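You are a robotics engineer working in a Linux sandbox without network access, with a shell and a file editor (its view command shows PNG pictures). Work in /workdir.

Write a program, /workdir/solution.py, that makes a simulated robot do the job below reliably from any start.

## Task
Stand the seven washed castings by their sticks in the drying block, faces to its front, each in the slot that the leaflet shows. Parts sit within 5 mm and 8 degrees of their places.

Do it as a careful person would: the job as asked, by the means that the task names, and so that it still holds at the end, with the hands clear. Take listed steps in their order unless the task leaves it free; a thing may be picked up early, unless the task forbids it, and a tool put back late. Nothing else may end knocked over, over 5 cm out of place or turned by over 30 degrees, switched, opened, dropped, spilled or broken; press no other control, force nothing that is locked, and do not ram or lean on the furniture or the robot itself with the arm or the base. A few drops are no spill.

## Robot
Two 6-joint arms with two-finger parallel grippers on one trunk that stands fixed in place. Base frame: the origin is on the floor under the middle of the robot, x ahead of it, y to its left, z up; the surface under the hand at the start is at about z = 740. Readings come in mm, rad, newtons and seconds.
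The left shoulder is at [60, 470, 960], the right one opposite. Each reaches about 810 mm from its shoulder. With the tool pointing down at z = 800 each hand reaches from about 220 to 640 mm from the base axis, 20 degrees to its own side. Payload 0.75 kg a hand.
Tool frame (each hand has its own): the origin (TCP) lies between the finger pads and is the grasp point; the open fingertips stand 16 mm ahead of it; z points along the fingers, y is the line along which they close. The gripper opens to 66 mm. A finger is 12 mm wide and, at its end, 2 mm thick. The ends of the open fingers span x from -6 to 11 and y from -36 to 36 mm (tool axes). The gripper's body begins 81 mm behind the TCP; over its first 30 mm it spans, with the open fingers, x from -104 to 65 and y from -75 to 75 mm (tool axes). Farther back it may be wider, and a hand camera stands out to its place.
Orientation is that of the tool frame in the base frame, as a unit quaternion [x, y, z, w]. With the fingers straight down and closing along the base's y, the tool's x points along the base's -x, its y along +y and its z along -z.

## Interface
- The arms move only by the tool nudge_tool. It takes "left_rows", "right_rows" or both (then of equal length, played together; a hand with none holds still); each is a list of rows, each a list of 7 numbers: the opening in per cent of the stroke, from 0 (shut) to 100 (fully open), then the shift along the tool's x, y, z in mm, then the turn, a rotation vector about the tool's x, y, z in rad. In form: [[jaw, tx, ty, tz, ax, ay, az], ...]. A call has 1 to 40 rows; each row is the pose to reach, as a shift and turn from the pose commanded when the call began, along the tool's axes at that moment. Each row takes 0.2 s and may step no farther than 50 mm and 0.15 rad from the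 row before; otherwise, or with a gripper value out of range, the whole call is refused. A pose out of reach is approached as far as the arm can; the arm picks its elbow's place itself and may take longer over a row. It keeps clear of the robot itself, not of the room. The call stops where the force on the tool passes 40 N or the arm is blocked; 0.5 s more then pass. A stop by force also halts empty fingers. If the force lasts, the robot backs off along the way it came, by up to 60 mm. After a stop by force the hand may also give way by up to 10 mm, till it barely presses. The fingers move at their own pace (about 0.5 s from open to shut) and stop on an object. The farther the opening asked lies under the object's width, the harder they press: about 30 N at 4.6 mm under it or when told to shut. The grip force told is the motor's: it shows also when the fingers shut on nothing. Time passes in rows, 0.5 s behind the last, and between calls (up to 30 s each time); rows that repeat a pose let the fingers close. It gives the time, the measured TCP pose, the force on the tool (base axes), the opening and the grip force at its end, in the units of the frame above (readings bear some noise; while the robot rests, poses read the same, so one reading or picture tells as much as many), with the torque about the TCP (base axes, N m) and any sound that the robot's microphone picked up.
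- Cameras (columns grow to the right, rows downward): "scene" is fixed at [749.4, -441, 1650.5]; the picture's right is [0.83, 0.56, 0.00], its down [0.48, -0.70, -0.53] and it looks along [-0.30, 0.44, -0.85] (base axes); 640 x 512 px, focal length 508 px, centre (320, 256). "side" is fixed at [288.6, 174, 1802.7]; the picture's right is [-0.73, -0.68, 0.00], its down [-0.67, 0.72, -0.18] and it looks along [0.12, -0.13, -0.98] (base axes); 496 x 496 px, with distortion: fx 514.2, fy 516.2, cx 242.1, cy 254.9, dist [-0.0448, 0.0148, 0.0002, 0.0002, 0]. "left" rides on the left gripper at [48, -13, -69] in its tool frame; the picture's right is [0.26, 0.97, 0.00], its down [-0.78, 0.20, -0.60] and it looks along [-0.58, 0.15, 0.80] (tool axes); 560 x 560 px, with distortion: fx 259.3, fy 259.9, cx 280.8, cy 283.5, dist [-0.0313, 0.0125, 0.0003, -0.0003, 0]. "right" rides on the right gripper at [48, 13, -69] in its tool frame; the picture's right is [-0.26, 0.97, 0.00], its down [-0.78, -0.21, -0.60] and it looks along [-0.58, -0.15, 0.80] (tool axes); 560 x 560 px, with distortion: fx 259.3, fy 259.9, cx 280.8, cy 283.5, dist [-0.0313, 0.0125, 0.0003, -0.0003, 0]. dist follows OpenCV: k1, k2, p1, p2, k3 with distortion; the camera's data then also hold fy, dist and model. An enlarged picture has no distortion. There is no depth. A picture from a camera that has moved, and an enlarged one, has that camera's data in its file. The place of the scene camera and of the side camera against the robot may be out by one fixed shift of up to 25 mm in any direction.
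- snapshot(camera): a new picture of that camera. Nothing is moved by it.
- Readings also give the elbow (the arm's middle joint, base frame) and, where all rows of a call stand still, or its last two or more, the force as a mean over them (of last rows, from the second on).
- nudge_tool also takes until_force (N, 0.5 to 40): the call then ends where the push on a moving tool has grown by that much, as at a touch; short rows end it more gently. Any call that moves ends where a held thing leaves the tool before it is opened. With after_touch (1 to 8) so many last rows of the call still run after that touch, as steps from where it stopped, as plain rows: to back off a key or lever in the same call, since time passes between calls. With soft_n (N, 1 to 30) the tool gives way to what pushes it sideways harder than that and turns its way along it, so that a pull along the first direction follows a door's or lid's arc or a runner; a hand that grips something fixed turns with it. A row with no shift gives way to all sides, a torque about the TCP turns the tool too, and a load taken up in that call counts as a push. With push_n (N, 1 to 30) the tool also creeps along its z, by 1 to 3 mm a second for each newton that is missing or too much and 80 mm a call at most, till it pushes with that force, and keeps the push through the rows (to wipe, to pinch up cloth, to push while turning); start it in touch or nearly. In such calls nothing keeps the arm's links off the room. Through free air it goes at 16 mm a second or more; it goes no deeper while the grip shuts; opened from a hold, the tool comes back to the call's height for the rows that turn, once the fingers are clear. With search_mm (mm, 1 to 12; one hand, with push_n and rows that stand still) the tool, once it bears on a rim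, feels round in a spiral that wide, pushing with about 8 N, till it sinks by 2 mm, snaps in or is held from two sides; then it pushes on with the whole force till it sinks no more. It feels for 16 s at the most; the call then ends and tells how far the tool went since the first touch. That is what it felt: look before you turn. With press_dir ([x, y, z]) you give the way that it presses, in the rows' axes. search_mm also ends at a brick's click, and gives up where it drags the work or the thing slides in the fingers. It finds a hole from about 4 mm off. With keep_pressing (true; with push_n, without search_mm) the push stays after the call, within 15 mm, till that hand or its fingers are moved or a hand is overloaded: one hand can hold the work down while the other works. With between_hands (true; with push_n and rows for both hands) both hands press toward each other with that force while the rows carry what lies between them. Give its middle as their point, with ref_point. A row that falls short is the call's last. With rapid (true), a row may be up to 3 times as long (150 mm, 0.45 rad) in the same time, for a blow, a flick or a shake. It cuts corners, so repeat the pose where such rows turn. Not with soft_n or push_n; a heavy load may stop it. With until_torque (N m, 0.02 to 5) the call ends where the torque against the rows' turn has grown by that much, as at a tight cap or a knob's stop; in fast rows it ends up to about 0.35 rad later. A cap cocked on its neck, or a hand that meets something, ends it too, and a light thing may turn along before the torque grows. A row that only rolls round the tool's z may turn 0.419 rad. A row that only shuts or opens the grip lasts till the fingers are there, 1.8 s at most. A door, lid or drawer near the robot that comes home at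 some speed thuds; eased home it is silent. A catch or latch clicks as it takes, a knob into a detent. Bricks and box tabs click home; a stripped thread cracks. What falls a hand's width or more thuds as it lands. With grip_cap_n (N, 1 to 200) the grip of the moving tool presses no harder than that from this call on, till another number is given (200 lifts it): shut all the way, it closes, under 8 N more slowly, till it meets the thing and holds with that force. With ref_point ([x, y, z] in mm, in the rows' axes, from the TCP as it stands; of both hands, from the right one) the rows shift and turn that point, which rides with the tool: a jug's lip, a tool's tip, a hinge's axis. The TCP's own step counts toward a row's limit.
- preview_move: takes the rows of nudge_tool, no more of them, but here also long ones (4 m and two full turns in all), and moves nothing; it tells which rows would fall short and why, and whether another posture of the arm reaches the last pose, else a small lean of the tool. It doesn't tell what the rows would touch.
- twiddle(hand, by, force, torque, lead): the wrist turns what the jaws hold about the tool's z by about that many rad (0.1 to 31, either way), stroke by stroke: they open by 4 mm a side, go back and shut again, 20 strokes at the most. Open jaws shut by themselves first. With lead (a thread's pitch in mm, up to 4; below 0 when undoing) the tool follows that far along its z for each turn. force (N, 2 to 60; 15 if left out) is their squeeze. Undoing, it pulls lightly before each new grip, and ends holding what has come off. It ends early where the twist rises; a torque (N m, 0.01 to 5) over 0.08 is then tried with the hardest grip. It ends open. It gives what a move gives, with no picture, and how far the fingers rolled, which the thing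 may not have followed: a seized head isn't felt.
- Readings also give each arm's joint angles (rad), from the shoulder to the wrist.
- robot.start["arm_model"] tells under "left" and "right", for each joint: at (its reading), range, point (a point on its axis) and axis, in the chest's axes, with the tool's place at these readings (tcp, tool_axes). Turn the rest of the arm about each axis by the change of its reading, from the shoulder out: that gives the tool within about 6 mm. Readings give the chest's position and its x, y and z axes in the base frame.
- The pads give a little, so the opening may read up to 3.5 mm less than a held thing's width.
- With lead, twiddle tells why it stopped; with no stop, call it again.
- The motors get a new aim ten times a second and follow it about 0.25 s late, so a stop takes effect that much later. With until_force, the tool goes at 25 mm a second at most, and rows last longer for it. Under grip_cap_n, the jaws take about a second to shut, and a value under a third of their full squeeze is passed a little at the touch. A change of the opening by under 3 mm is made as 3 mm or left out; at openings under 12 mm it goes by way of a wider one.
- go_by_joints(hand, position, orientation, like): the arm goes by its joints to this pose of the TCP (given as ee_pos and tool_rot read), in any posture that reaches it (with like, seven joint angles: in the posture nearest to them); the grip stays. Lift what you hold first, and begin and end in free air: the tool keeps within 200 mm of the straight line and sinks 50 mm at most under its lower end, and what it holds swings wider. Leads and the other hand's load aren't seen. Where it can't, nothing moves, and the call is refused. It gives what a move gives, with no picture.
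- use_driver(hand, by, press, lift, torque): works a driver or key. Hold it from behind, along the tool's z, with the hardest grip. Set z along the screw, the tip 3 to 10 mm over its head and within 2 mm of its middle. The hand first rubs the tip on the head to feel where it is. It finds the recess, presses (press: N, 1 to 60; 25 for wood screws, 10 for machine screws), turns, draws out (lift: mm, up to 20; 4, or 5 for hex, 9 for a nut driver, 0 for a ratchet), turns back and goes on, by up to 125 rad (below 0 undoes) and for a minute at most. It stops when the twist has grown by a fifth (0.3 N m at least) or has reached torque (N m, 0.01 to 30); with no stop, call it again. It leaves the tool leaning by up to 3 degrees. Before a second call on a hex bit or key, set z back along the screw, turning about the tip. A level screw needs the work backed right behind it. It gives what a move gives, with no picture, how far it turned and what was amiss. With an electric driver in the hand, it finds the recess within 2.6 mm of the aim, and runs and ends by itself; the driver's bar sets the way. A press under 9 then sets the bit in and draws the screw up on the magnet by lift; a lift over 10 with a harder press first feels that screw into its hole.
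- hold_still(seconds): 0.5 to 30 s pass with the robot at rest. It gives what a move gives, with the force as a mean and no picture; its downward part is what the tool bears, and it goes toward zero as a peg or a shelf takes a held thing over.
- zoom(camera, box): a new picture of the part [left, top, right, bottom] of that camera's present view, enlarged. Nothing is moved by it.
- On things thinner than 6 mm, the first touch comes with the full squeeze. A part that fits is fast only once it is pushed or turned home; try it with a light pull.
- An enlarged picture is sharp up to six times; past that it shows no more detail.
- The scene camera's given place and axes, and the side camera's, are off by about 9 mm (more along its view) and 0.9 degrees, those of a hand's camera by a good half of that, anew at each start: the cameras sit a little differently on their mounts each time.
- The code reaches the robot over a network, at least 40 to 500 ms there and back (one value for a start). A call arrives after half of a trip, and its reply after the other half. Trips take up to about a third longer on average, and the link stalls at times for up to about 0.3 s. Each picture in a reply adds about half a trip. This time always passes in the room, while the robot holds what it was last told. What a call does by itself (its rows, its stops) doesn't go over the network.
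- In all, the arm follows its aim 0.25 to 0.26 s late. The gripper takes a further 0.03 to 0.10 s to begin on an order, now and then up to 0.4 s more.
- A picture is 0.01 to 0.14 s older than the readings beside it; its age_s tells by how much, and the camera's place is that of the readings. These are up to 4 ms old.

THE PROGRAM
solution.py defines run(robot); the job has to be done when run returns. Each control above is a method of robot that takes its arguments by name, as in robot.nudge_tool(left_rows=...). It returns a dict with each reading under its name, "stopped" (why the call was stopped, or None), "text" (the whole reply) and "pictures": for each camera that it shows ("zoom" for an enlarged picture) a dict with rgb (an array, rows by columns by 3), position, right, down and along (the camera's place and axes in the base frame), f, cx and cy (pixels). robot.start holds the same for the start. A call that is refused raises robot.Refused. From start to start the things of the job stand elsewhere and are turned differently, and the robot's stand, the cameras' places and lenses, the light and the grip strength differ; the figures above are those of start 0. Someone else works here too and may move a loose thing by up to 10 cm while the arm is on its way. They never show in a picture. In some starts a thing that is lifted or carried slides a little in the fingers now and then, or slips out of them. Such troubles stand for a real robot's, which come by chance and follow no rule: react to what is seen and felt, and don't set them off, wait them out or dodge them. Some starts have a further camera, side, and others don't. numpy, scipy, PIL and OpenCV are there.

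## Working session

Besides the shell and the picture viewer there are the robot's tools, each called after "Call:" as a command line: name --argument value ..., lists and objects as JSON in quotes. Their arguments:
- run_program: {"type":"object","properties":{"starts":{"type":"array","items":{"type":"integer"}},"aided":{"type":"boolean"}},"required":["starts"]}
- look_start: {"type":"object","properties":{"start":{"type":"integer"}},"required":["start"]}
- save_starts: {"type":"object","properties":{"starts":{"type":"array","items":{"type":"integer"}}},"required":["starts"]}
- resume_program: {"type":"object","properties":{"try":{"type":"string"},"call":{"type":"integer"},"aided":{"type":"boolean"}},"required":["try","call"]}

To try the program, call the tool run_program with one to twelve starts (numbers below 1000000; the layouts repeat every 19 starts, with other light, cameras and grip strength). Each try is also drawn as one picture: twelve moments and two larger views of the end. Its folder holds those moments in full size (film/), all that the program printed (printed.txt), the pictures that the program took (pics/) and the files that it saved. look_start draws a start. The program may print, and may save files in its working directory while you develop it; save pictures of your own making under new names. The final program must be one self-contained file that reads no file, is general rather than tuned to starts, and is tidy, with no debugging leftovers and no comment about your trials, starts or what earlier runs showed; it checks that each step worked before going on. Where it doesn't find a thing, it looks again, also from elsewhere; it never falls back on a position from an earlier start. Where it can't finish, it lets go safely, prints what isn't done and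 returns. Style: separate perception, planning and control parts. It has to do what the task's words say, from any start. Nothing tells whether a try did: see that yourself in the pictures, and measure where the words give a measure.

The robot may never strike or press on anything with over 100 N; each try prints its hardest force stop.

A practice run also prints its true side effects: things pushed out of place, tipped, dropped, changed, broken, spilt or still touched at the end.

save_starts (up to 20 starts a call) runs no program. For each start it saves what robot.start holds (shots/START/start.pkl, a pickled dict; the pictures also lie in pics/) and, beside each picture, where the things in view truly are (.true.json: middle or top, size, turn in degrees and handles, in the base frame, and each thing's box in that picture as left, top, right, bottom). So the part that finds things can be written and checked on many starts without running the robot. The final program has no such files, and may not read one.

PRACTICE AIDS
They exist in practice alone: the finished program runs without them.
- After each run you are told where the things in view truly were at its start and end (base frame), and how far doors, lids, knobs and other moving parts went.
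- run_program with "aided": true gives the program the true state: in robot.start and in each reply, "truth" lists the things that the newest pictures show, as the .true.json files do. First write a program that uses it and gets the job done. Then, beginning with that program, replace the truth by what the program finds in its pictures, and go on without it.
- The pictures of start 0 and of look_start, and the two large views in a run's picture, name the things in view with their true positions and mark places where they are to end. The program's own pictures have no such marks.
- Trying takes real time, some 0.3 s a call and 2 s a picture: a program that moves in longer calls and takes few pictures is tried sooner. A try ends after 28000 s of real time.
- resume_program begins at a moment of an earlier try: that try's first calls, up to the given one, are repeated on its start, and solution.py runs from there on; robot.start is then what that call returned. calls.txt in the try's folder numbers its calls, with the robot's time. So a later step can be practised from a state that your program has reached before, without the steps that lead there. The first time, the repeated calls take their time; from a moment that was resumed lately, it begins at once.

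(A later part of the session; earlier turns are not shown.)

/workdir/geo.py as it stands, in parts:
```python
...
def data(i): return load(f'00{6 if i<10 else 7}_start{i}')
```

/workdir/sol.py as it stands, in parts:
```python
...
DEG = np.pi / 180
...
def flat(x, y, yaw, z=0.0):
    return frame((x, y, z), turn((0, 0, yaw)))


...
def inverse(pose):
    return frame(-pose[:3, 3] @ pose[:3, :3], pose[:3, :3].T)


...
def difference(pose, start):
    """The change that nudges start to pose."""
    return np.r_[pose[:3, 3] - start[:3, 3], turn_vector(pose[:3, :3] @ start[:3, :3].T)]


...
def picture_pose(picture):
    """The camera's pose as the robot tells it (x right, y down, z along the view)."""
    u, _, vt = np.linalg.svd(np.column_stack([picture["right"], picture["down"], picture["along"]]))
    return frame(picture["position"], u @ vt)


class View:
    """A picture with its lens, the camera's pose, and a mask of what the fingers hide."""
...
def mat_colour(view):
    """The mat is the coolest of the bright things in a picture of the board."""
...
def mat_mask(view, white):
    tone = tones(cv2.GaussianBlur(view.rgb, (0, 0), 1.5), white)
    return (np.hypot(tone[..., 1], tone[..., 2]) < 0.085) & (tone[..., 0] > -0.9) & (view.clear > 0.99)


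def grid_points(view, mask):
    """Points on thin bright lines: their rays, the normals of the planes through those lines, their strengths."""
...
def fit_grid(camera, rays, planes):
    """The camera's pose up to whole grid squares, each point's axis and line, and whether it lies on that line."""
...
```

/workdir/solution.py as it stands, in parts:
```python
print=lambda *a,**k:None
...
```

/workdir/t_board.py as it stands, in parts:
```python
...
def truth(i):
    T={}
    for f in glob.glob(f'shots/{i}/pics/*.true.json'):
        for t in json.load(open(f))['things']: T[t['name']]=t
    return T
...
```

```bash
cd /workdir && ls && ls src && cat build.py && cat src/00_head.py src/10_things.py
```

```text
build.py
explib.py
geo.py
grid.py
kin.py
mont.py
ov.py
pics
poses11.py
runs
shots
sol.py
solution.py
src
start0
t_board.py
v
00_head.py
10_things.py
20_geometry.py
30_view.py
34_board.py
import glob,sys
src=''.join(open(f).read() for f in sorted(glob.glob('/workdir/src/*.py'))).rstrip('\n')+'\n'
open('/workdir/sol.py','w').write(src)
if len(sys.argv)>1:
    open('/workdir/solution.py','w').write(src+''.join('\n'+open(a).read() for a in sys.argv[1:] if a!='final'))
"""Stand seven washed castings, by their sticks, in the drying block.

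The file has five parts: what the things look like, small geometry helpers, perception, planning and control;
the job itself comes last.  Lengths are in mm and angles in rad.  Poses are 4x4 matrices.  The world frame is
the work board's: its origin lies on the floor under the board's middle, x points away from the robot, y to
the left and z up.
"""
import copy
import itertools
from dataclasses import dataclass

import cv2
import numpy as np
from scipy import ndimage
from scipy.optimize import least_squares, minimize
from scipy.spatial.transform import Rotation

DEG = np.pi / 180


# ======================================================================================================
# The things
# ======================================================================================================

TABLE_Z, BOARD_Z, RAIL_Z, BLOCK_Z = 740.0, 751.0, 760.0, 791.0
BOARD_HALF = np.array([115.0, 450.0])
GRID_ORIGIN, GRID_PITCH, BOLD_EVERY = np.array([15.0, 0.0]), 10.0, 5
RAIL_WIDTH = 8.0
# Each pair of rails: x of the near and of the far one, y of their right and left ends.
RAILS = ((-32.0, 51.0, 241.0, 419.0), (-99.0, -13.0, -119.0, 160.0), (-32.0, 51.0, -438.0, -250.0))

BLOCK_HALF = np.array([40.0, 180.0])
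SLOT_FRAME_HALF = np.array([5.4, 9.4])
DOT_OFFSET, DOT_RADIUS = 20.0, 7.0
SLOT_DEPTH = 25.0

STICK_HALF_WIDTH, STICK_HALF_THICK = 5.0, 1.0
STICK_CLEAN = 64.0
FACE_Z = 6.5


@dataclass(frozen=True)
class Casting:
    """A casting on its stick.  Its frame: origin at the stick's tip, x up the stick, z out of the face."""
    name: str
    colour: str
    outline: tuple
    stick_top: float
    slot: tuple
    step: int


def _mirrored(points):
    return tuple((x, -y) for x, y in reversed(points))


def _symmetric(half):
    return half + _mirrored(half)


_WALL = ((90.5, -24.4), (129.0, -24.4), (129.0, -19.5), (102.0, 23.0), (102.0, 31.6), (90.5, 31.6))
_STONE_PORTAL = _symmetric(((120.3, 22.0), (114.3, 22.0), (114.3, 46.3), (52.5, 46.3), (52.5, 32.3), (57.0, 33.5),
                            (70.0, 37.3), (80.0, 38.3), (88.0, 37.0), (94.0, 33.0), (99.0, 26.0), (102.5, 16.0),
                            (104.0, 5.0)))
_BRICK_PORTAL = _symmetric(((115.0, 51.7), (48.5, 51.7), (48.5, 28.5), (60.0, 32.5), (72.0, 34.3), (82.0, 32.5),
                            (89.0, 27.0), (94.0, 18.0), (97.4, 5.0)))
_BRIDGE = _symmetric(((115.0, 63.2), (50.0, 63.2), (50.0, 36.2), (85.5, 36.2), (91.5, 26.0), (95.5, 15.0), (97.3, 5.0)))

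# The leaflet: step 2 fills the back row, step 3 the front row.  Slots are given in the block's frame (x to its
# back, y to the left as seen from its front); the dot beside each slot has the colour of its casting.
CASTINGS = (
    Casting("left-hand stone wall", "stone", _WALL, 90.5, (22.0, 135.0), 2),
    Casting("right-hand stone wall", "stone", _mirrored(_WALL), 90.5, (22.0, 45.0), 2),
    Casting("left-hand brick wall", "brick", _WALL, 90.5, (22.0, -45.0), 2),
    Casting("right-hand brick wall", "brick", _mirrored(_WALL), 90.5, (22.0, -135.0), 2),
    Casting("stone portal", "stone", _STONE_PORTAL, 100.0, (-22.0, 125.0), 3),
    Casting("brick portal", "brick", _BRICK_PORTAL, 97.5, (-22.0, 12.0), 3),
    Casting("bridge face", "sand", _BRIDGE, 97.5, (-22.0, -118.0), 3),
)
```

```bash
cd /workdir && cat src/20_geometry.py src/30_view.py src/34_board.py
```

```text
# ======================================================================================================
# Geometry
# ======================================================================================================

def frame(position=(0, 0, 0), rotation=None):
    pose = np.eye(4)
    pose[:3, 3] = position
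    if rotation is not None:
        pose[:3, :3] = rotation
    return pose


def turn(vector):
    """The rotation matrix of a rotation vector."""
    return cv2.Rodrigues(np.asarray(vector, float))[0]


def turn_vector(rotation):
    return Rotation.from_matrix(rotation).as_rotvec()


def flat(x, y, yaw, z=0.0):
    return frame((x, y, z), turn((0, 0, yaw)))


def yaw_of(pose):
    return np.arctan2(pose[1, 0], pose[0, 0])


def inverse(pose):
    return frame(-pose[:3, 3] @ pose[:3, :3], pose[:3, :3].T)


def apply(pose, points):
    return np.asarray(points, float) @ pose[:3, :3].T + pose[:3, 3]


def nudged(pose, change):
    """The pose shifted by change[:3] and turned about its own origin by change[3:], both in the outer axes."""
    return frame(pose[:3, 3] + change[:3], turn(change[3:]) @ pose[:3, :3])


def difference(pose, start):
    """The change that nudges start to pose."""
    return np.r_[pose[:3, 3] - start[:3, 3], turn_vector(pose[:3, :3] @ start[:3, :3].T)]


def raised(pose, height):
    return frame(pose[:3, 3] + (0, 0, height), pose[:3, :3])


def unit(vectors):
    return vectors / np.maximum(np.linalg.norm(vectors, axis=-1, keepdims=True), 1e-12)


def at_height(points, z):
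    points = np.asarray(points, float)
    return np.concatenate([points, np.broadcast_to(z, points.shape[:-1])[..., None]], axis=-1)


def rectangle(centre, half):
    return np.asarray(centre) + np.array([[-1, -1], [1, -1], [1, 1], [-1, 1]]) * half


def along_line(corners, step, margin=0.0, closed=True):
    """Evenly spread points on a polygon's sides, clear of its corners, and the sides' directions there."""
    corners = np.asarray(corners, float)
    points, directions = [], []
    for a, b in zip(corners if closed else corners[:-1], np.roll(corners, -1, axis=0)):
        length = np.linalg.norm(b - a)
        count = max(1, round((length - 2 * margin) / step))
        distances = margin + (np.arange(count) + 0.5) * (length - 2 * margin) / count
        points.append(a + distances[:, None] * unit(b - a))
        directions.append(np.tile(unit(b - a), (count, 1)))
    return np.vstack(points), np.vstack(directions)


def rail_outlines():
    return [rectangle((x, (y0 + y1) / 2), np.array([RAIL_WIDTH, y1 - y0]) / 2)
            for near, far, y0, y1 in RAILS for x in (near, far)]


# ======================================================================================================
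# Perception
# ======================================================================================================

def picture_pose(picture):
    """The camera's pose as the robot tells it (x right, y down, z along the view)."""
    u, _, vt = np.linalg.svd(np.column_stack([picture["right"], picture["down"], picture["along"]]))
    return frame(picture["position"], u @ vt)


class View:
    """A picture with its lens, the camera's pose, and a mask of what the fingers hide."""

    def __init__(self, picture, pose):
        self.rgb = np.asarray(picture["rgb"], np.float32)
        self.focal = np.array([picture["f"], picture.get("fy", picture["f"])])
        self.centre = np.array([picture["cx"], picture["cy"]]) - 0.5
        self.dist = np.array(picture.get("dist", np.zeros(5)), float)
        self.pose = pose
        self.clear = np.ones(self.rgb.shape[:2], np.float32)

    def at(self, pose):
        other = copy.copy(self)
        other.pose = pose
        return other

    def project(self, points):
        local = (points - self.pose[:3, 3]) @ self.pose[:3, :3]
        depth = np.maximum(local[..., 2], 1e-3)
        x, y = local[..., 0] / depth, local[..., 1] / depth
        k1, k2, p1, p2, _ = self.dist
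        r2 = np.minimum(x * x + y * y, 4.0)
        gain = 1 + k1 * r2 + k2 * r2 * r2
        bent = np.stack([x * gain + 2 * p1 * x * y + p2 * (r2 + 2 * x * x),
                         y * gain + 2 * p2 * x * y + p1 * (r2 + 2 * y * y)], axis=-1)
        return np.clip(bent * self.focal + self.centre, -9e3, 9e3)

    def rays(self, pixels):
        """The directions of pixels in the camera's own axes."""
        bent = ((pixels - self.centre) / self.focal).reshape(-1, 1, 2)
        return at_height(cv2.undistortPoints(bent, np.eye(3), self.dist).reshape(-1, 2), 1.0)

    def sample(self, image, pixels):
        """An image's values at these pixels; zero outside it."""
        shape = pixels.shape[:-1]
        count = int(np.prod(shape))
        packed = np.zeros((-(-max(count, 1) // 1024) * 1024, 2), np.float32)
        packed[:count] = pixels.reshape(-1, 2)
        values = cv2.remap(image, packed.reshape(-1, 1024, 2), None, cv2.INTER_LINEAR)
        return values.reshape(len(packed), -1)[:count].reshape(shape + image.shape[2:])

    def sees(self, points):
        return self.sample(self.clear, self.project(points)) > 0.99


def on_plane(camera, rays, z):
    """Where rays, given in the camera's axes, meet the level plane at height z."""
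    directions = rays @ camera[:3, :3].T
    return camera[:3, 3] + directions * ((z - camera[2, 3]) / np.minimum(directions[:, 2], -1e-3))[:, None]


def tones(rgb, white):
    """Brightness, red-green and yellow-blue tone of each pixel, as logarithms against the mat's grey."""
    red, green, blue = np.moveaxis(np.log((rgb + 6) / (white + 6)), -1, 0)
    return np.stack([(red + green + blue) / 3, red - green, green - blue], axis=-1).astype(np.float32)


def mat_colour(view):
    """The mat is the coolest of the bright things in a picture of the board."""
    pixels = cv2.GaussianBlur(view.rgb, (0, 0), 2)[view.clear > 0.99]
    level = pixels.mean(axis=1)
    pixels = pixels[level > 0.7 * np.percentile(level, 90)]
    warmth = np.log(pixels[:, 0] / np.maximum(pixels[:, 2], 1))
    return np.median(pixels[warmth < np.percentile(warmth, 3) + 0.04], axis=0)


# ---- the camera's pose, from the grid on the board ---------------------------------------------------

def mat_mask(view, white):
    tone = tones(cv2.GaussianBlur(view.rgb, (0, 0), 1.5), white)
    return (np.hypot(tone[..., 1], tone[..., 2]) < 0.085) & (tone[..., 0] > -0.9) & (view.clear > 0.99)


def grid_points(view, mask):
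    """Points on thin bright lines: their rays, the normals of the planes through those lines, their strengths."""
    sigma = float(np.clip(0.7 * view.focal[0] / (view.pose[2, 3] - BOARD_Z), 1.1, 3.0))
    grey = np.log(view.rgb.mean(axis=2) + 8)
    gx, gy, xx, xy, yy = (ndimage.gaussian_filter(grey, sigma, order=order)
                          for order in ((0, 1), (1, 0), (0, 2), (1, 1), (2, 0)))
    spread = np.hypot((xx - yy) / 2, xy)
    across, lengthwise = spread - (xx + yy) / 2, spread + (xx + yy) / 2
    angle = 0.5 * np.arctan2(-2 * ndimage.gaussian_filter(xy, 1.5 * sigma), ndimage.gaussian_filter(yy - xx, 1.5 * sigma))
    normal = np.stack([np.cos(angle), np.sin(angle)], axis=-1)
    offset = (gx * normal[..., 0] + gy * normal[..., 1]) / np.maximum(across, 1e-9)
    strength = across * sigma ** 2
    keep = (ndimage.binary_erosion(mask, iterations=int(2 * sigma) + 1) & (np.abs(offset) < 0.55)
            & (strength > 0.004) & (np.abs(lengthwise) < 0.5 * across))
    rows, columns = np.nonzero(keep)
    if len(rows) < 200:
        return None
    pixels = np.c_[columns, rows] + offset[keep][:, None] * normal[keep]
    rays = view.rays(pixels)
    planes = unit(np.cross(rays, view.rays(pixels + normal[keep][:, ::-1] * (-1, 1))))
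    near = np.linalg.norm(on_plane(view.pose, rays, BOARD_Z) - view.pose[:3, 3], axis=1) < 1.8 * (view.pose[2, 3] - BOARD_Z)
    best = np.argsort(-strength[keep] * near)[:min(6000, near.sum())]
    return (rays[best], planes[best], strength[keep][best]) if len(best) >= 200 else None


def fit_grid(camera, rays, planes):
    """The camera's pose up to whole grid squares, each point's axis and line, and whether it lies on that line."""
    index = np.arange(len(rays))
    normals = planes @ camera[:3, :3].T
    runs = np.argmin(np.abs(normals[:, :2]), axis=1)
    axis = 1 - runs
    change = np.zeros(3)
    for scale in (0.1, 0.04):
        change = least_squares(lambda w: np.r_[(normals @ turn(w).T)[index, runs], 0.3 * w], change,
                               loss="cauchy", f_scale=scale).x
    camera = frame(camera[:3, 3], turn(change) @ camera[:3, :3])
    straight = np.abs((planes @ camera[:3, :3].T)[index, runs]) < 0.15

    def squares(change):
        spots = on_plane(nudged(camera, change), rays, BOARD_Z)[index, axis]
        return (spots - GRID_ORIGIN[axis]) / GRID_PITCH

    def phases(free, weights):
        waves = weights * np.exp(2j * np.pi * squares(np.r_[0, 0, free[0], free[1:] * DEG / 4]))
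        return np.array([waves[axis == 0].sum(), waves[axis == 1].sum()])

    spots = on_plane(camera, rays, BOARD_Z)
    distance = np.linalg.norm(spots - np.median(spots[straight], axis=0), axis=1)
    inner = straight & (distance < np.percentile(distance, 40))
    heights = np.arange(-0.2, 0.2, 0.004) * (camera[2, 3] - BOARD_Z)
    free = max((np.array([height, 0, 0, 0]) for height in heights), key=lambda f: np.abs(phases(f, inner)).sum())
    for weights in (inner, straight):
        free = minimize(lambda f: -np.abs(phases(f, weights)).sum(), free, method="Nelder-Mead",
                        options=dict(initial_simplex=np.vstack([free, free + 1.5 * np.eye(4)]), xatol=0.1, fatol=1)).x
    change = np.r_[-np.angle(phases(free, straight)) / (2 * np.pi) * GRID_PITCH, free[0], free[1:] * DEG / 4]

    def misses(change):
        return ((squares(change) + 0.5) % 1 - 0.5) * GRID_PITCH

    for scale in (1.0, 0.5):
        fit = least_squares(lambda c: misses(c)[straight], change, loss="cauchy", f_scale=scale, x_scale=[1] * 3 + [0.01] * 3)
        change = fit.x
    good = straight & (np.abs(misses(change)) < 1.0)
    spread = np.linalg.pinv(fit.jac.T @ fit.jac) * 0.35 ** 2 * good.sum() / 40
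    return nudged(camera, change), spread, axis, np.round(squares(change)).astype(int), good


def board_landmarks():
    """Pairs of points, one on the mat and one just off it, along the board's rim and the rails."""
    points, ways = along_line(rectangle((0, 0), BOARD_HALF), 8)
    outward = ways[:, ::-1] * (1, -1)
    on_mat, off_mat = [at_height(points - 4 * outward, BOARD_Z)], [at_height(points + 7 * outward, BOARD_Z)]
    for outline in rail_outlines():
        points, ways = along_line(outline, 4)
        outward = ways[:, ::-1] * (1, -1)
        on_mat.append(at_height(points + 9 * outward, RAIL_Z))
        off_mat.append(at_height(points - 4 * outward, RAIL_Z))
    return np.vstack(on_mat), np.vstack(off_mat)


def locate_on_board(view, white, doubt):
    """The camera's pose from the mat's grid, and its covariance.  The view's pose may be off by about doubt (mm)."""
    mask = mat_mask(view, white)
    found = grid_points(view, mask)
    if found is None:
        return None
    rays, planes, strength = found
    camera, spread, axis, line, good = fit_grid(view.pose, rays, planes)
    if good.mean() < 0.45 or min(good[axis == 0].sum(), good[axis == 1].sum()) < 60:
        return None
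    bold = np.zeros((2, BOLD_EVERY))
    for a, k in itertools.product(range(2), range(BOLD_EVERY)):
        chosen = good & (axis == a) & ((line + k) % BOLD_EVERY == 0)
        if chosen.sum() > 15:
            bold[a, k] = np.log(np.median(strength[chosen]) / np.median(strength[good & (axis == a)]))
    on_mat, off_mat = board_landmarks()
    mat = mask.astype(np.float32)
    other = view.clear * (1 - mat)

    def score(steps):
        shifted = view.at(nudged(camera, np.r_[GRID_PITCH * np.array(steps), 0, 0, 0, 0]))
        on, off = shifted.project(on_mat), shifted.project(off_mat)
        agreement = (view.sample(mat, on) * view.sample(other, off) - view.sample(mat, off)).sum()
        strayed = np.linalg.norm(shifted.pose[:2, 3] - view.pose[:2, 3]) / doubt
        return agreement / 12 + 15 * (bold[0, steps[0] % BOLD_EVERY] + bold[1, steps[1] % BOLD_EVERY]) - strayed ** 2 / 2

    reach = int(3 * doubt / GRID_PITCH) + 1
    steps = max(itertools.product(range(-reach, reach + 1), repeat=2), key=score)
    return nudged(camera, np.r_[GRID_PITCH * np.array(steps), 0, 0, 0, 0]), spread
```

```bash
cd /workdir && cat t_board.py geo.py kin.py explib.py mont.py solution.py
```

```text
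import pickle,json,time,glob
from sol import *
from geo import data
np.set_printoptions(suppress=True,linewidth=200,precision=1)
def truth(i):
    T={}
    for f in glob.glob(f'shots/{i}/pics/*.true.json'):
        for t in json.load(open(f))['things']: T[t['name']]=t
    return T
if __name__=='__main__':
  out={}
  for i in range(19):
    L=data(i); b=truth(i)['long work board']; B=flat(*b['centre'][:2],(b['yaw']+90)*DEG); s=''; t=time.time()
    for h in ('left','right'):
      for k in ('0','1','2','f0','f1'):
        p=L[h+k]['pic']; v=View(p,inverse(flat(420,0,0))@picture_pose(p)); w=mat_colour(v)
        r=locate_on_board(v,w,60)
        if r is None: s+=' FAIL'; continue
        d=difference(B@r[0],picture_pose(p)); out[i,h+k]=(r[0],w)
        if len(k)==1: s+=f' [{d[0]:.0f} {d[1]:.0f} {d[2]:.0f}|{np.linalg.norm(d[3:])/DEG:.1f}]'
        elif (i,h+k[1]) in out:
            d=difference(r[0],out[i,h+k[1]][0]); s+=f' ({np.linalg.norm(d[:3]):.1f} {np.linalg.norm(d[3:])/DEG:.2f})'
    print(i,s,round(time.time()-t,1))
  pickle.dump(out,open('v/cams.pkl','wb'))
import numpy as np, cv2, pickle
from scipy.spatial.transform import Rotation as Rot
from scipy.optimize import least_squares, minimize
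from scipy import ndimage as ndi
class Cam:
    def __init__(s,p):
        s.rgb=p['rgb']; R=np.array([p['right'],p['down'],p['along']]).T; u,_,v=np.linalg.svd(R); s.R=u@v; s.t=np.array(p['position'],float)
        s.fx=p['f']; s.fy=p.get('fy',p['f']); s.cx=p['cx']; s.cy=p['cy']; s.d=np.array(p.get('dist',[0]*5),float)
    def moved(s,x):
        import copy; c=copy.copy(s); c.R=Rot.from_rotvec(x[:3]).as_matrix()@s.R; c.t=s.t+x[3:6]; return c
    def proj(s,P):
        Q=(P-s.t)@s.R; z=np.maximum(Q[...,2],1e-3); x=Q[...,0]/z; y=Q[...,1]/z; r=np.minimum(x*x+y*y,4); k1,k2,p1,p2,k3=s.d
        g=1+k1*r+k2*r*r
        return np.stack([s.fx*(x*g+2*p1*x*y+p2*(r+2*x*x))+s.cx-.5,s.fy*(y*g+p1*(r+2*y*y)+2*p2*x*y)+s.cy-.5],-1)
    def ray(s,uv):
        uv=np.asarray(uv,float).reshape(-1,1,2)+.5
        n=cv2.undistortPoints(uv,np.array([[s.fx,0,s.cx],[0,s.fy,s.cy],[0,0,1]]),s.d).reshape(-1,2)
        return np.c_[n,np.ones(len(n))]@s.R.T
    def hit(s,uv,z):
        d=s.ray(uv); return s.t+d*((z-s.t[2])/d[:,2])[:,None]
    def ortho(s,x0,x1,y0,y1,z,res,img=None):
        # rows: x from x1 down to x0 ; cols: y from y1 down to y0 (seen from the robot)
        xs=np.arange(x1,x0-1e-6,-res); ys=np.arange(y1,y0-1e-6,-res)
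        P=np.stack(np.broadcast_arrays(xs[:,None],ys[None,:],z),-1); uv=s.proj(P).astype(np.float32)
        return cv2.remap(s.rgb if img is None else img,uv[...,0],uv[...,1],cv2.INTER_CUBIC)
def load(run): return {e['name']:e for e in pickle.load(open(f'runs/{run}/log.pkl','rb'))}
def data(i): return load(f'00{6 if i<10 else 7}_start{i}')
import numpy as np
from scipy.spatial.transform import Rotation as Rot
J=[0,1,3,4,5,6]
class Chain:
    def __init__(s,start,h):
        m=start['arm_model'][h]; s.at=np.array(m['at'])[J]; s.rng=np.array(m['range'])[J]
        o=np.array([0,0,960.]); s.p=np.array(m['point'])[J]+o; s.a=np.array(m['axis'])[J]; s.a/=np.linalg.norm(s.a,axis=1)[:,None]
        s.T=np.eye(4); u,_,v=np.linalg.svd(np.array(m['tool_axes']).T); s.T[:3,:3]=u@v; s.T[:3,3]=np.array(m['tcp'])+o
    def fk(s,q,jac=False):
        T=np.eye(4); P=[];A=[]
        for p,a,d in zip(s.p,s.a,q-s.at):
            P.append(T[:3,:3]@p+T[:3,3]); A.append(T[:3,:3]@a)
            E=np.eye(4); E[:3,:3]=Rot.from_rotvec(a*d).as_matrix(); E[:3,3]=p-E[:3,:3]@p; T=T@E
        T=T@s.T
        if not jac: return T
        A=np.array(A); return T,np.vstack([np.cross(A,T[:3,3]-np.array(P)).T,A.T]),np.array(P)
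    def ik(s,T,q):
        q=np.array(q,float)
        for _ in range(50):
            F,Jm,_=s.fk(q,True); e=np.r_[T[:3,3]-F[:3,3],Rot.from_matrix(T[:3,:3]@F[:3,:3].T).as_rotvec()]
            d=np.linalg.solve(Jm,e); q+=d*min(1,.3/max(np.abs(d).max(),1e-9))
            if np.abs(d).max()<1e-7: break
        return q
def pose(r,h):
    T=np.eye(4); T[:3,:3]=Rot.from_quat(r[h+'_tool_rot']).as_matrix(); T[:3,3]=r[h+'_ee_pos']; return T
def qs(r,h): return np.array(r[h+'_joint angles'])[J]
import numpy as np, cv2, pickle
from scipy.spatial.transform import Rotation as Rot
def pose(r,h):
    T=np.eye(4); T[:3,:3]=Rot.from_quat(r[h+'_tool_rot']).as_matrix(); T[:3,3]=r[h+'_ee_pos']; return T
def mk(p,pitch=0,yaw=0):
    T=np.eye(4); T[:3,:3]=Rot.from_euler('z',yaw,degrees=True).as_matrix()@Rot.from_euler('y',-pitch,degrees=True).as_matrix()@np.diag([-1,1,-1.]); T[:3,3]=p; return T
class X:
    def __init__(s,robot):
        s.robot=robot; s.r=robot.start; s.jaw={'left':100,'right':100}; s.log=[]
        s.cmd={h:pose(s.r,h) for h in ('left','right')}
    def go(s,h,T,step=25,jaw=None,hold=0,**kw):
        if jaw is not None: s.jaw[h]=jaw
        D=np.linalg.inv(s.cmd[h])@T; t=D[:3,3]; w=Rot.from_matrix(D[:3,:3]).as_rotvec()
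        n=int(max(1,np.ceil(np.linalg.norm(t)/step),np.ceil(np.linalg.norm(w)/0.1)))
        rows=[[s.jaw[h],*(t*k/n),*(w*k/n)] for k in range(1,n+1)]
        rows+=rows[-1:]*hold
        s.r=s.robot.nudge_tool(**{h+'_rows':[[float(v) for v in r] for r in rows]},**kw); s.cmd[h]=T.copy()
        M=pose(s.r,h); 
        print(h,'t',s.r['t'],'cmd',T[:3,3].round(1),'err',(M[:3,3]-T[:3,3]).round(1),np.degrees(Rot.from_matrix(M[:3,:3]@T[:3,:3].T).as_rotvec()).round(1),'F',s.r[h+'_contact_force'],'open',s.r[h+'_opening'],s.r['stopped'],list(s.r.get('pictures',{})))
        return s.r
    def snap(s,cam,name,box=None):
        r=s.robot.snapshot(camera=cam) if box is None else s.robot.zoom(camera=cam,box=box)
        p=r['pictures'][cam if box is None else 'zoom']
        s.log.append(dict(name=name,cam=cam,pic=p,r={k:v for k,v in s.r.items() if k!='pictures'},truth=r.get('truth')))
        cv2.imwrite(name+'.png',p['rgb'][...,::-1]); return r
    def save(s): pickle.dump(s.log,open('log.pkl','wb'))
import sys,cv2,numpy as np
def mont(ims,cols,out,scale=1.0):
    ims=[cv2.imread(i) if isinstance(i,str) else i for i in ims]
    h=max(i.shape[0] for i in ims); w=max(i.shape[1] for i in ims)
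    P=[]
    for i in ims:
        p=np.zeros((h,w,3),np.uint8); p[:i.shape[0],:i.shape[1]]=i; P.append(p)
    while len(P)%cols: P.append(P[0]*0)
    m=np.vstack([np.hstack(P[k:k+cols]) for k in range(0,len(P),cols)])
    if scale!=1: m=cv2.resize(m,None,fx=scale,fy=scale,interpolation=cv2.INTER_AREA if scale<1 else cv2.INTER_CUBIC)
    cv2.imwrite(out,m)
if __name__=='__main__':
    mont(sys.argv[4:],int(sys.argv[2]),sys.argv[1],float(sys.argv[3]))
print=lambda *a,**k:None
import numpy as np, cv2, pickle
from scipy.spatial.transform import Rotation as Rot
def pose(r,h):
    T=np.eye(4); T[:3,:3]=Rot.from_quat(r[h+'_tool_rot']).as_matrix(); T[:3,3]=r[h+'_ee_pos']; return T
def mk(p,pitch=0,yaw=0):
    T=np.eye(4); T[:3,:3]=Rot.from_euler('z',yaw,degrees=True).as_matrix()@Rot.from_euler('y',-pitch,degrees=True).as_matrix()@np.diag([-1,1,-1.]); T[:3,3]=p; return T
class X:
    def __init__(s,robot):
        s.robot=robot; s.r=robot.start; s.jaw={'left':100,'right':100}; s.log=[]
        s.cmd={h:pose(s.r,h) for h in ('left','right')}
    def go(s,h,T,step=25,jaw=None,hold=0,**kw):
        if jaw is not None: s.jaw[h]=jaw
        D=np.linalg.inv(s.cmd[h])@T; t=D[:3,3]; w=Rot.from_matrix(D[:3,:3]).as_rotvec()
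        n=int(max(1,np.ceil(np.linalg.norm(t)/step),np.ceil(np.linalg.norm(w)/0.1)))
        rows=[[s.jaw[h],*(t*k/n),*(w*k/n)] for k in range(1,n+1)]
        rows+=rows[-1:]*hold
        s.r=s.robot.nudge_tool(**{h+'_rows':[[float(v) for v in r] for r in rows]},**kw); s.cmd[h]=T.copy()
        M=pose(s.r,h); 
        print(h,'t',s.r['t'],'cmd',T[:3,3].round(1),'err',(M[:3,3]-T[:3,3]).round(1),np.degrees(Rot.from_matrix(M[:3,:3]@T[:3,:3].T).as_rotvec()).round(1),'F',s.r[h+'_contact_force'],'open',s.r[h+'_opening'],s.r['stopped'],list(s.r.get('pictures',{})))
        return s.r
    def snap(s,cam,name,box=None):
        r=s.robot.snapshot(camera=cam) if box is None else s.robot.zoom(camera=cam,box=box)
        p=r['pictures'][cam if box is None else 'zoom']
        s.log.append(dict(name=name,cam=cam,pic=p,r={k:v for k,v in s.r.items() if k!='pictures'},truth=r.get('truth')))
        cv2.imwrite(name+'.png',p['rgb'][...,::-1]); return r
    def save(s): pickle.dump(s.log,open('log.pkl','wb'))
import json
def run(robot):
    x=X(robot)
    def gj(h,T):
        x.r=robot.go_by_joints(hand=h,position=[float(v) for v in T[:3,3]],orientation=[float(v) for v in Rot.from_matrix(T[:3,:3]).as_quat()]); x.cmd[h]=T.copy()
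        print(x.r['t'],pose(x.r,h)[:3,3]-T[:3,3],list(x.r.get('pictures',{})))
    gj('left',mk([380,400,980],-12)); gj('right',mk([380,-400,980],-12))
    for h,s in (('left',1),('right',-1)):
        for k,y in enumerate((400,240,80)):
            x.go(h,mk([380,s*y,960],-12)); x.snap(h,f'{h}{k}')
            if k<2: x.snap(h,f'{h}f{k}',[140,120,420,400])
        x.go(h,mk([380,s*400,960],20),jaw=40); x.snap(h,f'{h}g0',[140,120,420,400])
        x.go(h,mk([380,s*400,960],20),jaw=100); x.snap(h,f'{h}g1',[140,120,420,400])
    x.save()
```

```bash
cd /workdir && python mont.py v/a.png 3 0.9 runs/006_start0/left0.png runs/006_start0/left1.png runs/006_start0/left2.png runs/007_start12/left0.png runs/007_start12/left1.png runs/007_start12/right1.png; ls runs/006_start0 | head -40
```

```text
calls.txt
film
film.png
left0.png
left1.png
left2.png
leftf0.png
leftf1.png
leftg0.png
leftg1.png
log.pkl
pics
printed.txt
right0.png
right1.png
right2.png
rightf0.png
rightf1.png
rightg0.png
rightg1.png
solution.py
```

View /workdir/v/a.png

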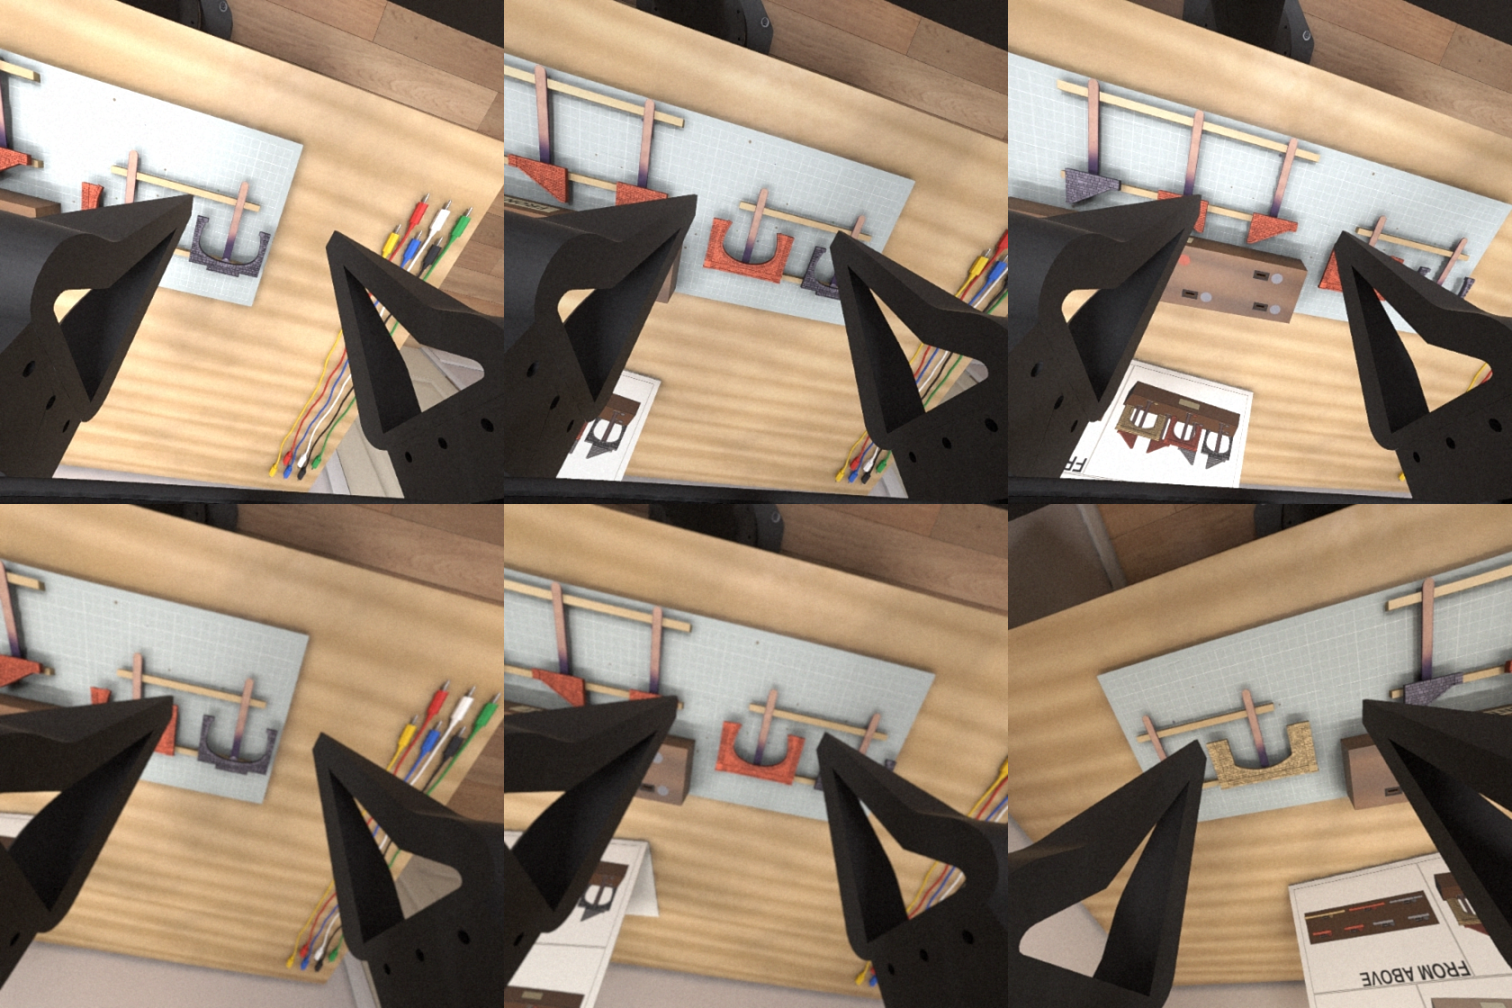

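View /workdir/start0/pics/000_scene.png

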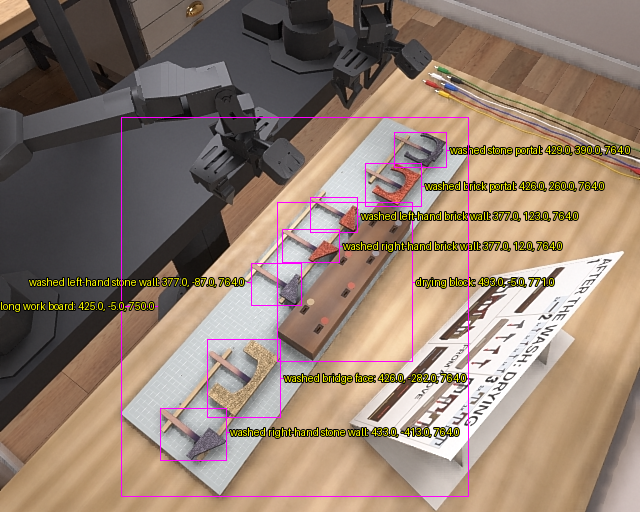

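```bash
cd /workdir && cat > t_dbg.py <<'E'
from sol import *
from geo import data
from t_board import truth
np.set_printoptions(suppress=True,linewidth=200,precision=1)
for i in (0,5,12,18,3):
    L=data(i); b=truth(i)['long work board']; B=flat(*b['centre'][:2],(b['yaw']+90)*DEG)
    for h in ('left',):
      for k in ('0','1','2','f0','f1'):
        p=L[h+k]['pic']; v=View(p,inverse(flat(420,0,0))@picture_pose(p)); w=mat_colour(v)
        m=mat_mask(v,w); f=grid_points(v,m)
        if f is None: print(i,h,k,w,m.mean().round(2),'nopoints'); continue
        cam,sp,axis,line,good=fit_grid(v.pose,*f[:2])
        print(i,h,k,p['rgb'].shape,w,m.mean().round(2),len(good),good.mean().round(2),good[axis==0].sum(),good[axis==1].sum(),np.percentile(f[2],[10,50,90])*1000, difference(cam,v.pose)*[1,1,1,57,57,57])
E
python t_dbg.py
```

```text
0 left 0 (560, 560, 3) [247.5 252.4 252.8] 0.14 6000 0.11 469 214 [ 5.   7.2 22.9] [ -3.4  -2.9  -5.7 -69.    4.7   0.6]
0 left 1 (560, 560, 3) [203.1 209.2 210.5] 0.18 6000 0.16 550 422 [11.3 16.3 26.8] [ -2.5  -1.7   7.6 -60.2   5.2  -2.1]
0 left 2 (560, 560, 3) [222.7 229.4 231.1] 0.22 6000 0.2 587 597 [12.1 16.6 27.6] [-1.1 -3.4 -9.3 72.1  4.4  3.2]
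0 left f0 (560, 560, 3) [176.3 181.8 182.5] 0.29 6000 0.74 2524 1925 [22.4 29.2 46.2] [-3.5  1.3 14.6 -2.4  2.7  1. ]
0 left f1 (560, 560, 3) [205.3 212.  212.9] 0.44 6000 0.78 3124 1565 [27.2 32.7 46.9] [-3.1 -4.8 15.5 -1.6  3.2  0.8]
5 left 0 (560, 560, 3) [192.6 183.8 163.9] 0.14 6000 0.15 550 351 [ 8.  15.9 28.7] [ -0.5  -1.3 -54.4 -56.4  -0.6   2.8]
5 left 1 (560, 560, 3) [197.8 189.  168.9] 0.24 6000 0.16 481 496 [13.6 19.1 31.2] [  1.2  -2.4  30.5 -52.4   0.7  -0.8]
5 left 2 (560, 560, 3) [181.7 173.7 155.5] 0.28 6000 0.17 621 381 [13.7 19.3 32.2] [  3.2   0.5 -54.9  46.1   0.5  -2.2]
5 left f0 (560, 560, 3) [181.9 173.8 155.3] 0.19 6000 0.49 1507 1446 [ 7.7 22.1 37.2] [ 2.9  0.1 -1.3  0.1 -2.4 -1.5]
5 left f1 (560, 560, 3) [181.  173.3 155.1] 0.47 6000 0.8 3324 1451 [27.1 33.  49.5] [-1.  -0.4 -1.5 -0.9 -2.4 -1.3]
12 left 0 (560, 560, 3) [200.2 202.8 198.5] 0.14 6000 0.15 558 345 [ 8.1 12.4 20.2] [ -0.1   2.3 -38.5 -62.    2.3  -0.5]
12 left 1 (560, 560, 3) [188.6 191.2 187. ] 0.2 6000 0.14 490 321 [ 9.9 13.6 21.9] [  4.5   4.7   1.2 -78.9   1.1  -3.2]
12 left 2 (560, 560, 3) [194.3 197.2 192.9] 0.25 6000 0.15 607 311 [10.4 14.  22.4] [  2.2  -2.6 -45.5  49.3   4.6  -1.6]
12 left f0 (560, 560, 3) [162.2 164.4 160.8] 0.32 6000 0.69 2406 1720 [15.8 20.7 31.3] [ 2.1  2.7  9.3 -4.9 -0.3 -2. ]
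12 left f1 (560, 560, 3) [166.3 168.8 165.3] 0.44 6000 0.73 2710 1642 [19.6 24.  35.2] [ 2.2  3.4 11.7 -4.9  0.9 -2.2]
18 left 0 (560, 560, 3) [179.2 177.  169. ] 0.13 6000 0.14 512 345 [ 6.5 16.3 30.7] [  1.7  -3.   -4.4 -57.4  -0.1  10.4]
18 left 1 (560, 560, 3) [178.3 175.9 168. ] 0.21 6000 0.16 477 499 [15.9 21.5 33.3] [  6.1  -0.2  14.6 -40.9  -1.5   6.5]
18 left 2 (560, 560, 3) [170.1 167.8 160. ] 0.27 6000 0.28 1122 538 [16.9 22.  34.3] [-1.9  0.9  3.8 -8.8  1.7  4.1]
18 left f0 (560, 560, 3) [137.6 136.  129.8] 0.09 2970 0.15 221 229 [ 6.1 18.6 39.2] [ -0.1  -2.1 -21.8 -71.1   5.2   1.4]
18 left f1 (560, 560, 3) [161.3 159.1 151.7] 0.35 6000 0.75 2615 1858 [23.2 29.4 44.4] [-0.6  1.2 -3.  -1.3  0.9  3.5]
3 left 0 (560, 560, 3) [172.7 183.3 186.8] 0.19 6000 0.19 713 451 [15.8 22.8 36.2] [ -2.6   1.5  44.9 -43.2   1.7   6.5]
3 left 1 (560, 560, 3) [170.8 181.1 184.6] 0.25 6000 0.67 2369 1653 [17.8 23.3 37.3] [ 2.4 -3.6  7.1 -1.1  1.1  1.9]
3 left 2 (560, 560, 3) [172.4 182.8 186.2] 0.29 6000 0.68 2582 1471 [18.3 23.9 39.9] [ 3.8 -2.3  7.6 -0.8  1.3  1.6]
3 left f0 (560, 560, 3) [149.6 158.3 161.1] 0.25 6000 0.63 1994 1805 [14.  28.4 45.2] [ 0.6  7.2  6.4 -1.4  0.7  2. ]
3 left f1 (560, 560, 3) [174.7 185.  188.2] 0.43 6000 0.8 3450 1348 [30.2 37.8 58.5] [ 2.7 -3.   7.2 -1.2  1.2  1.9]
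```

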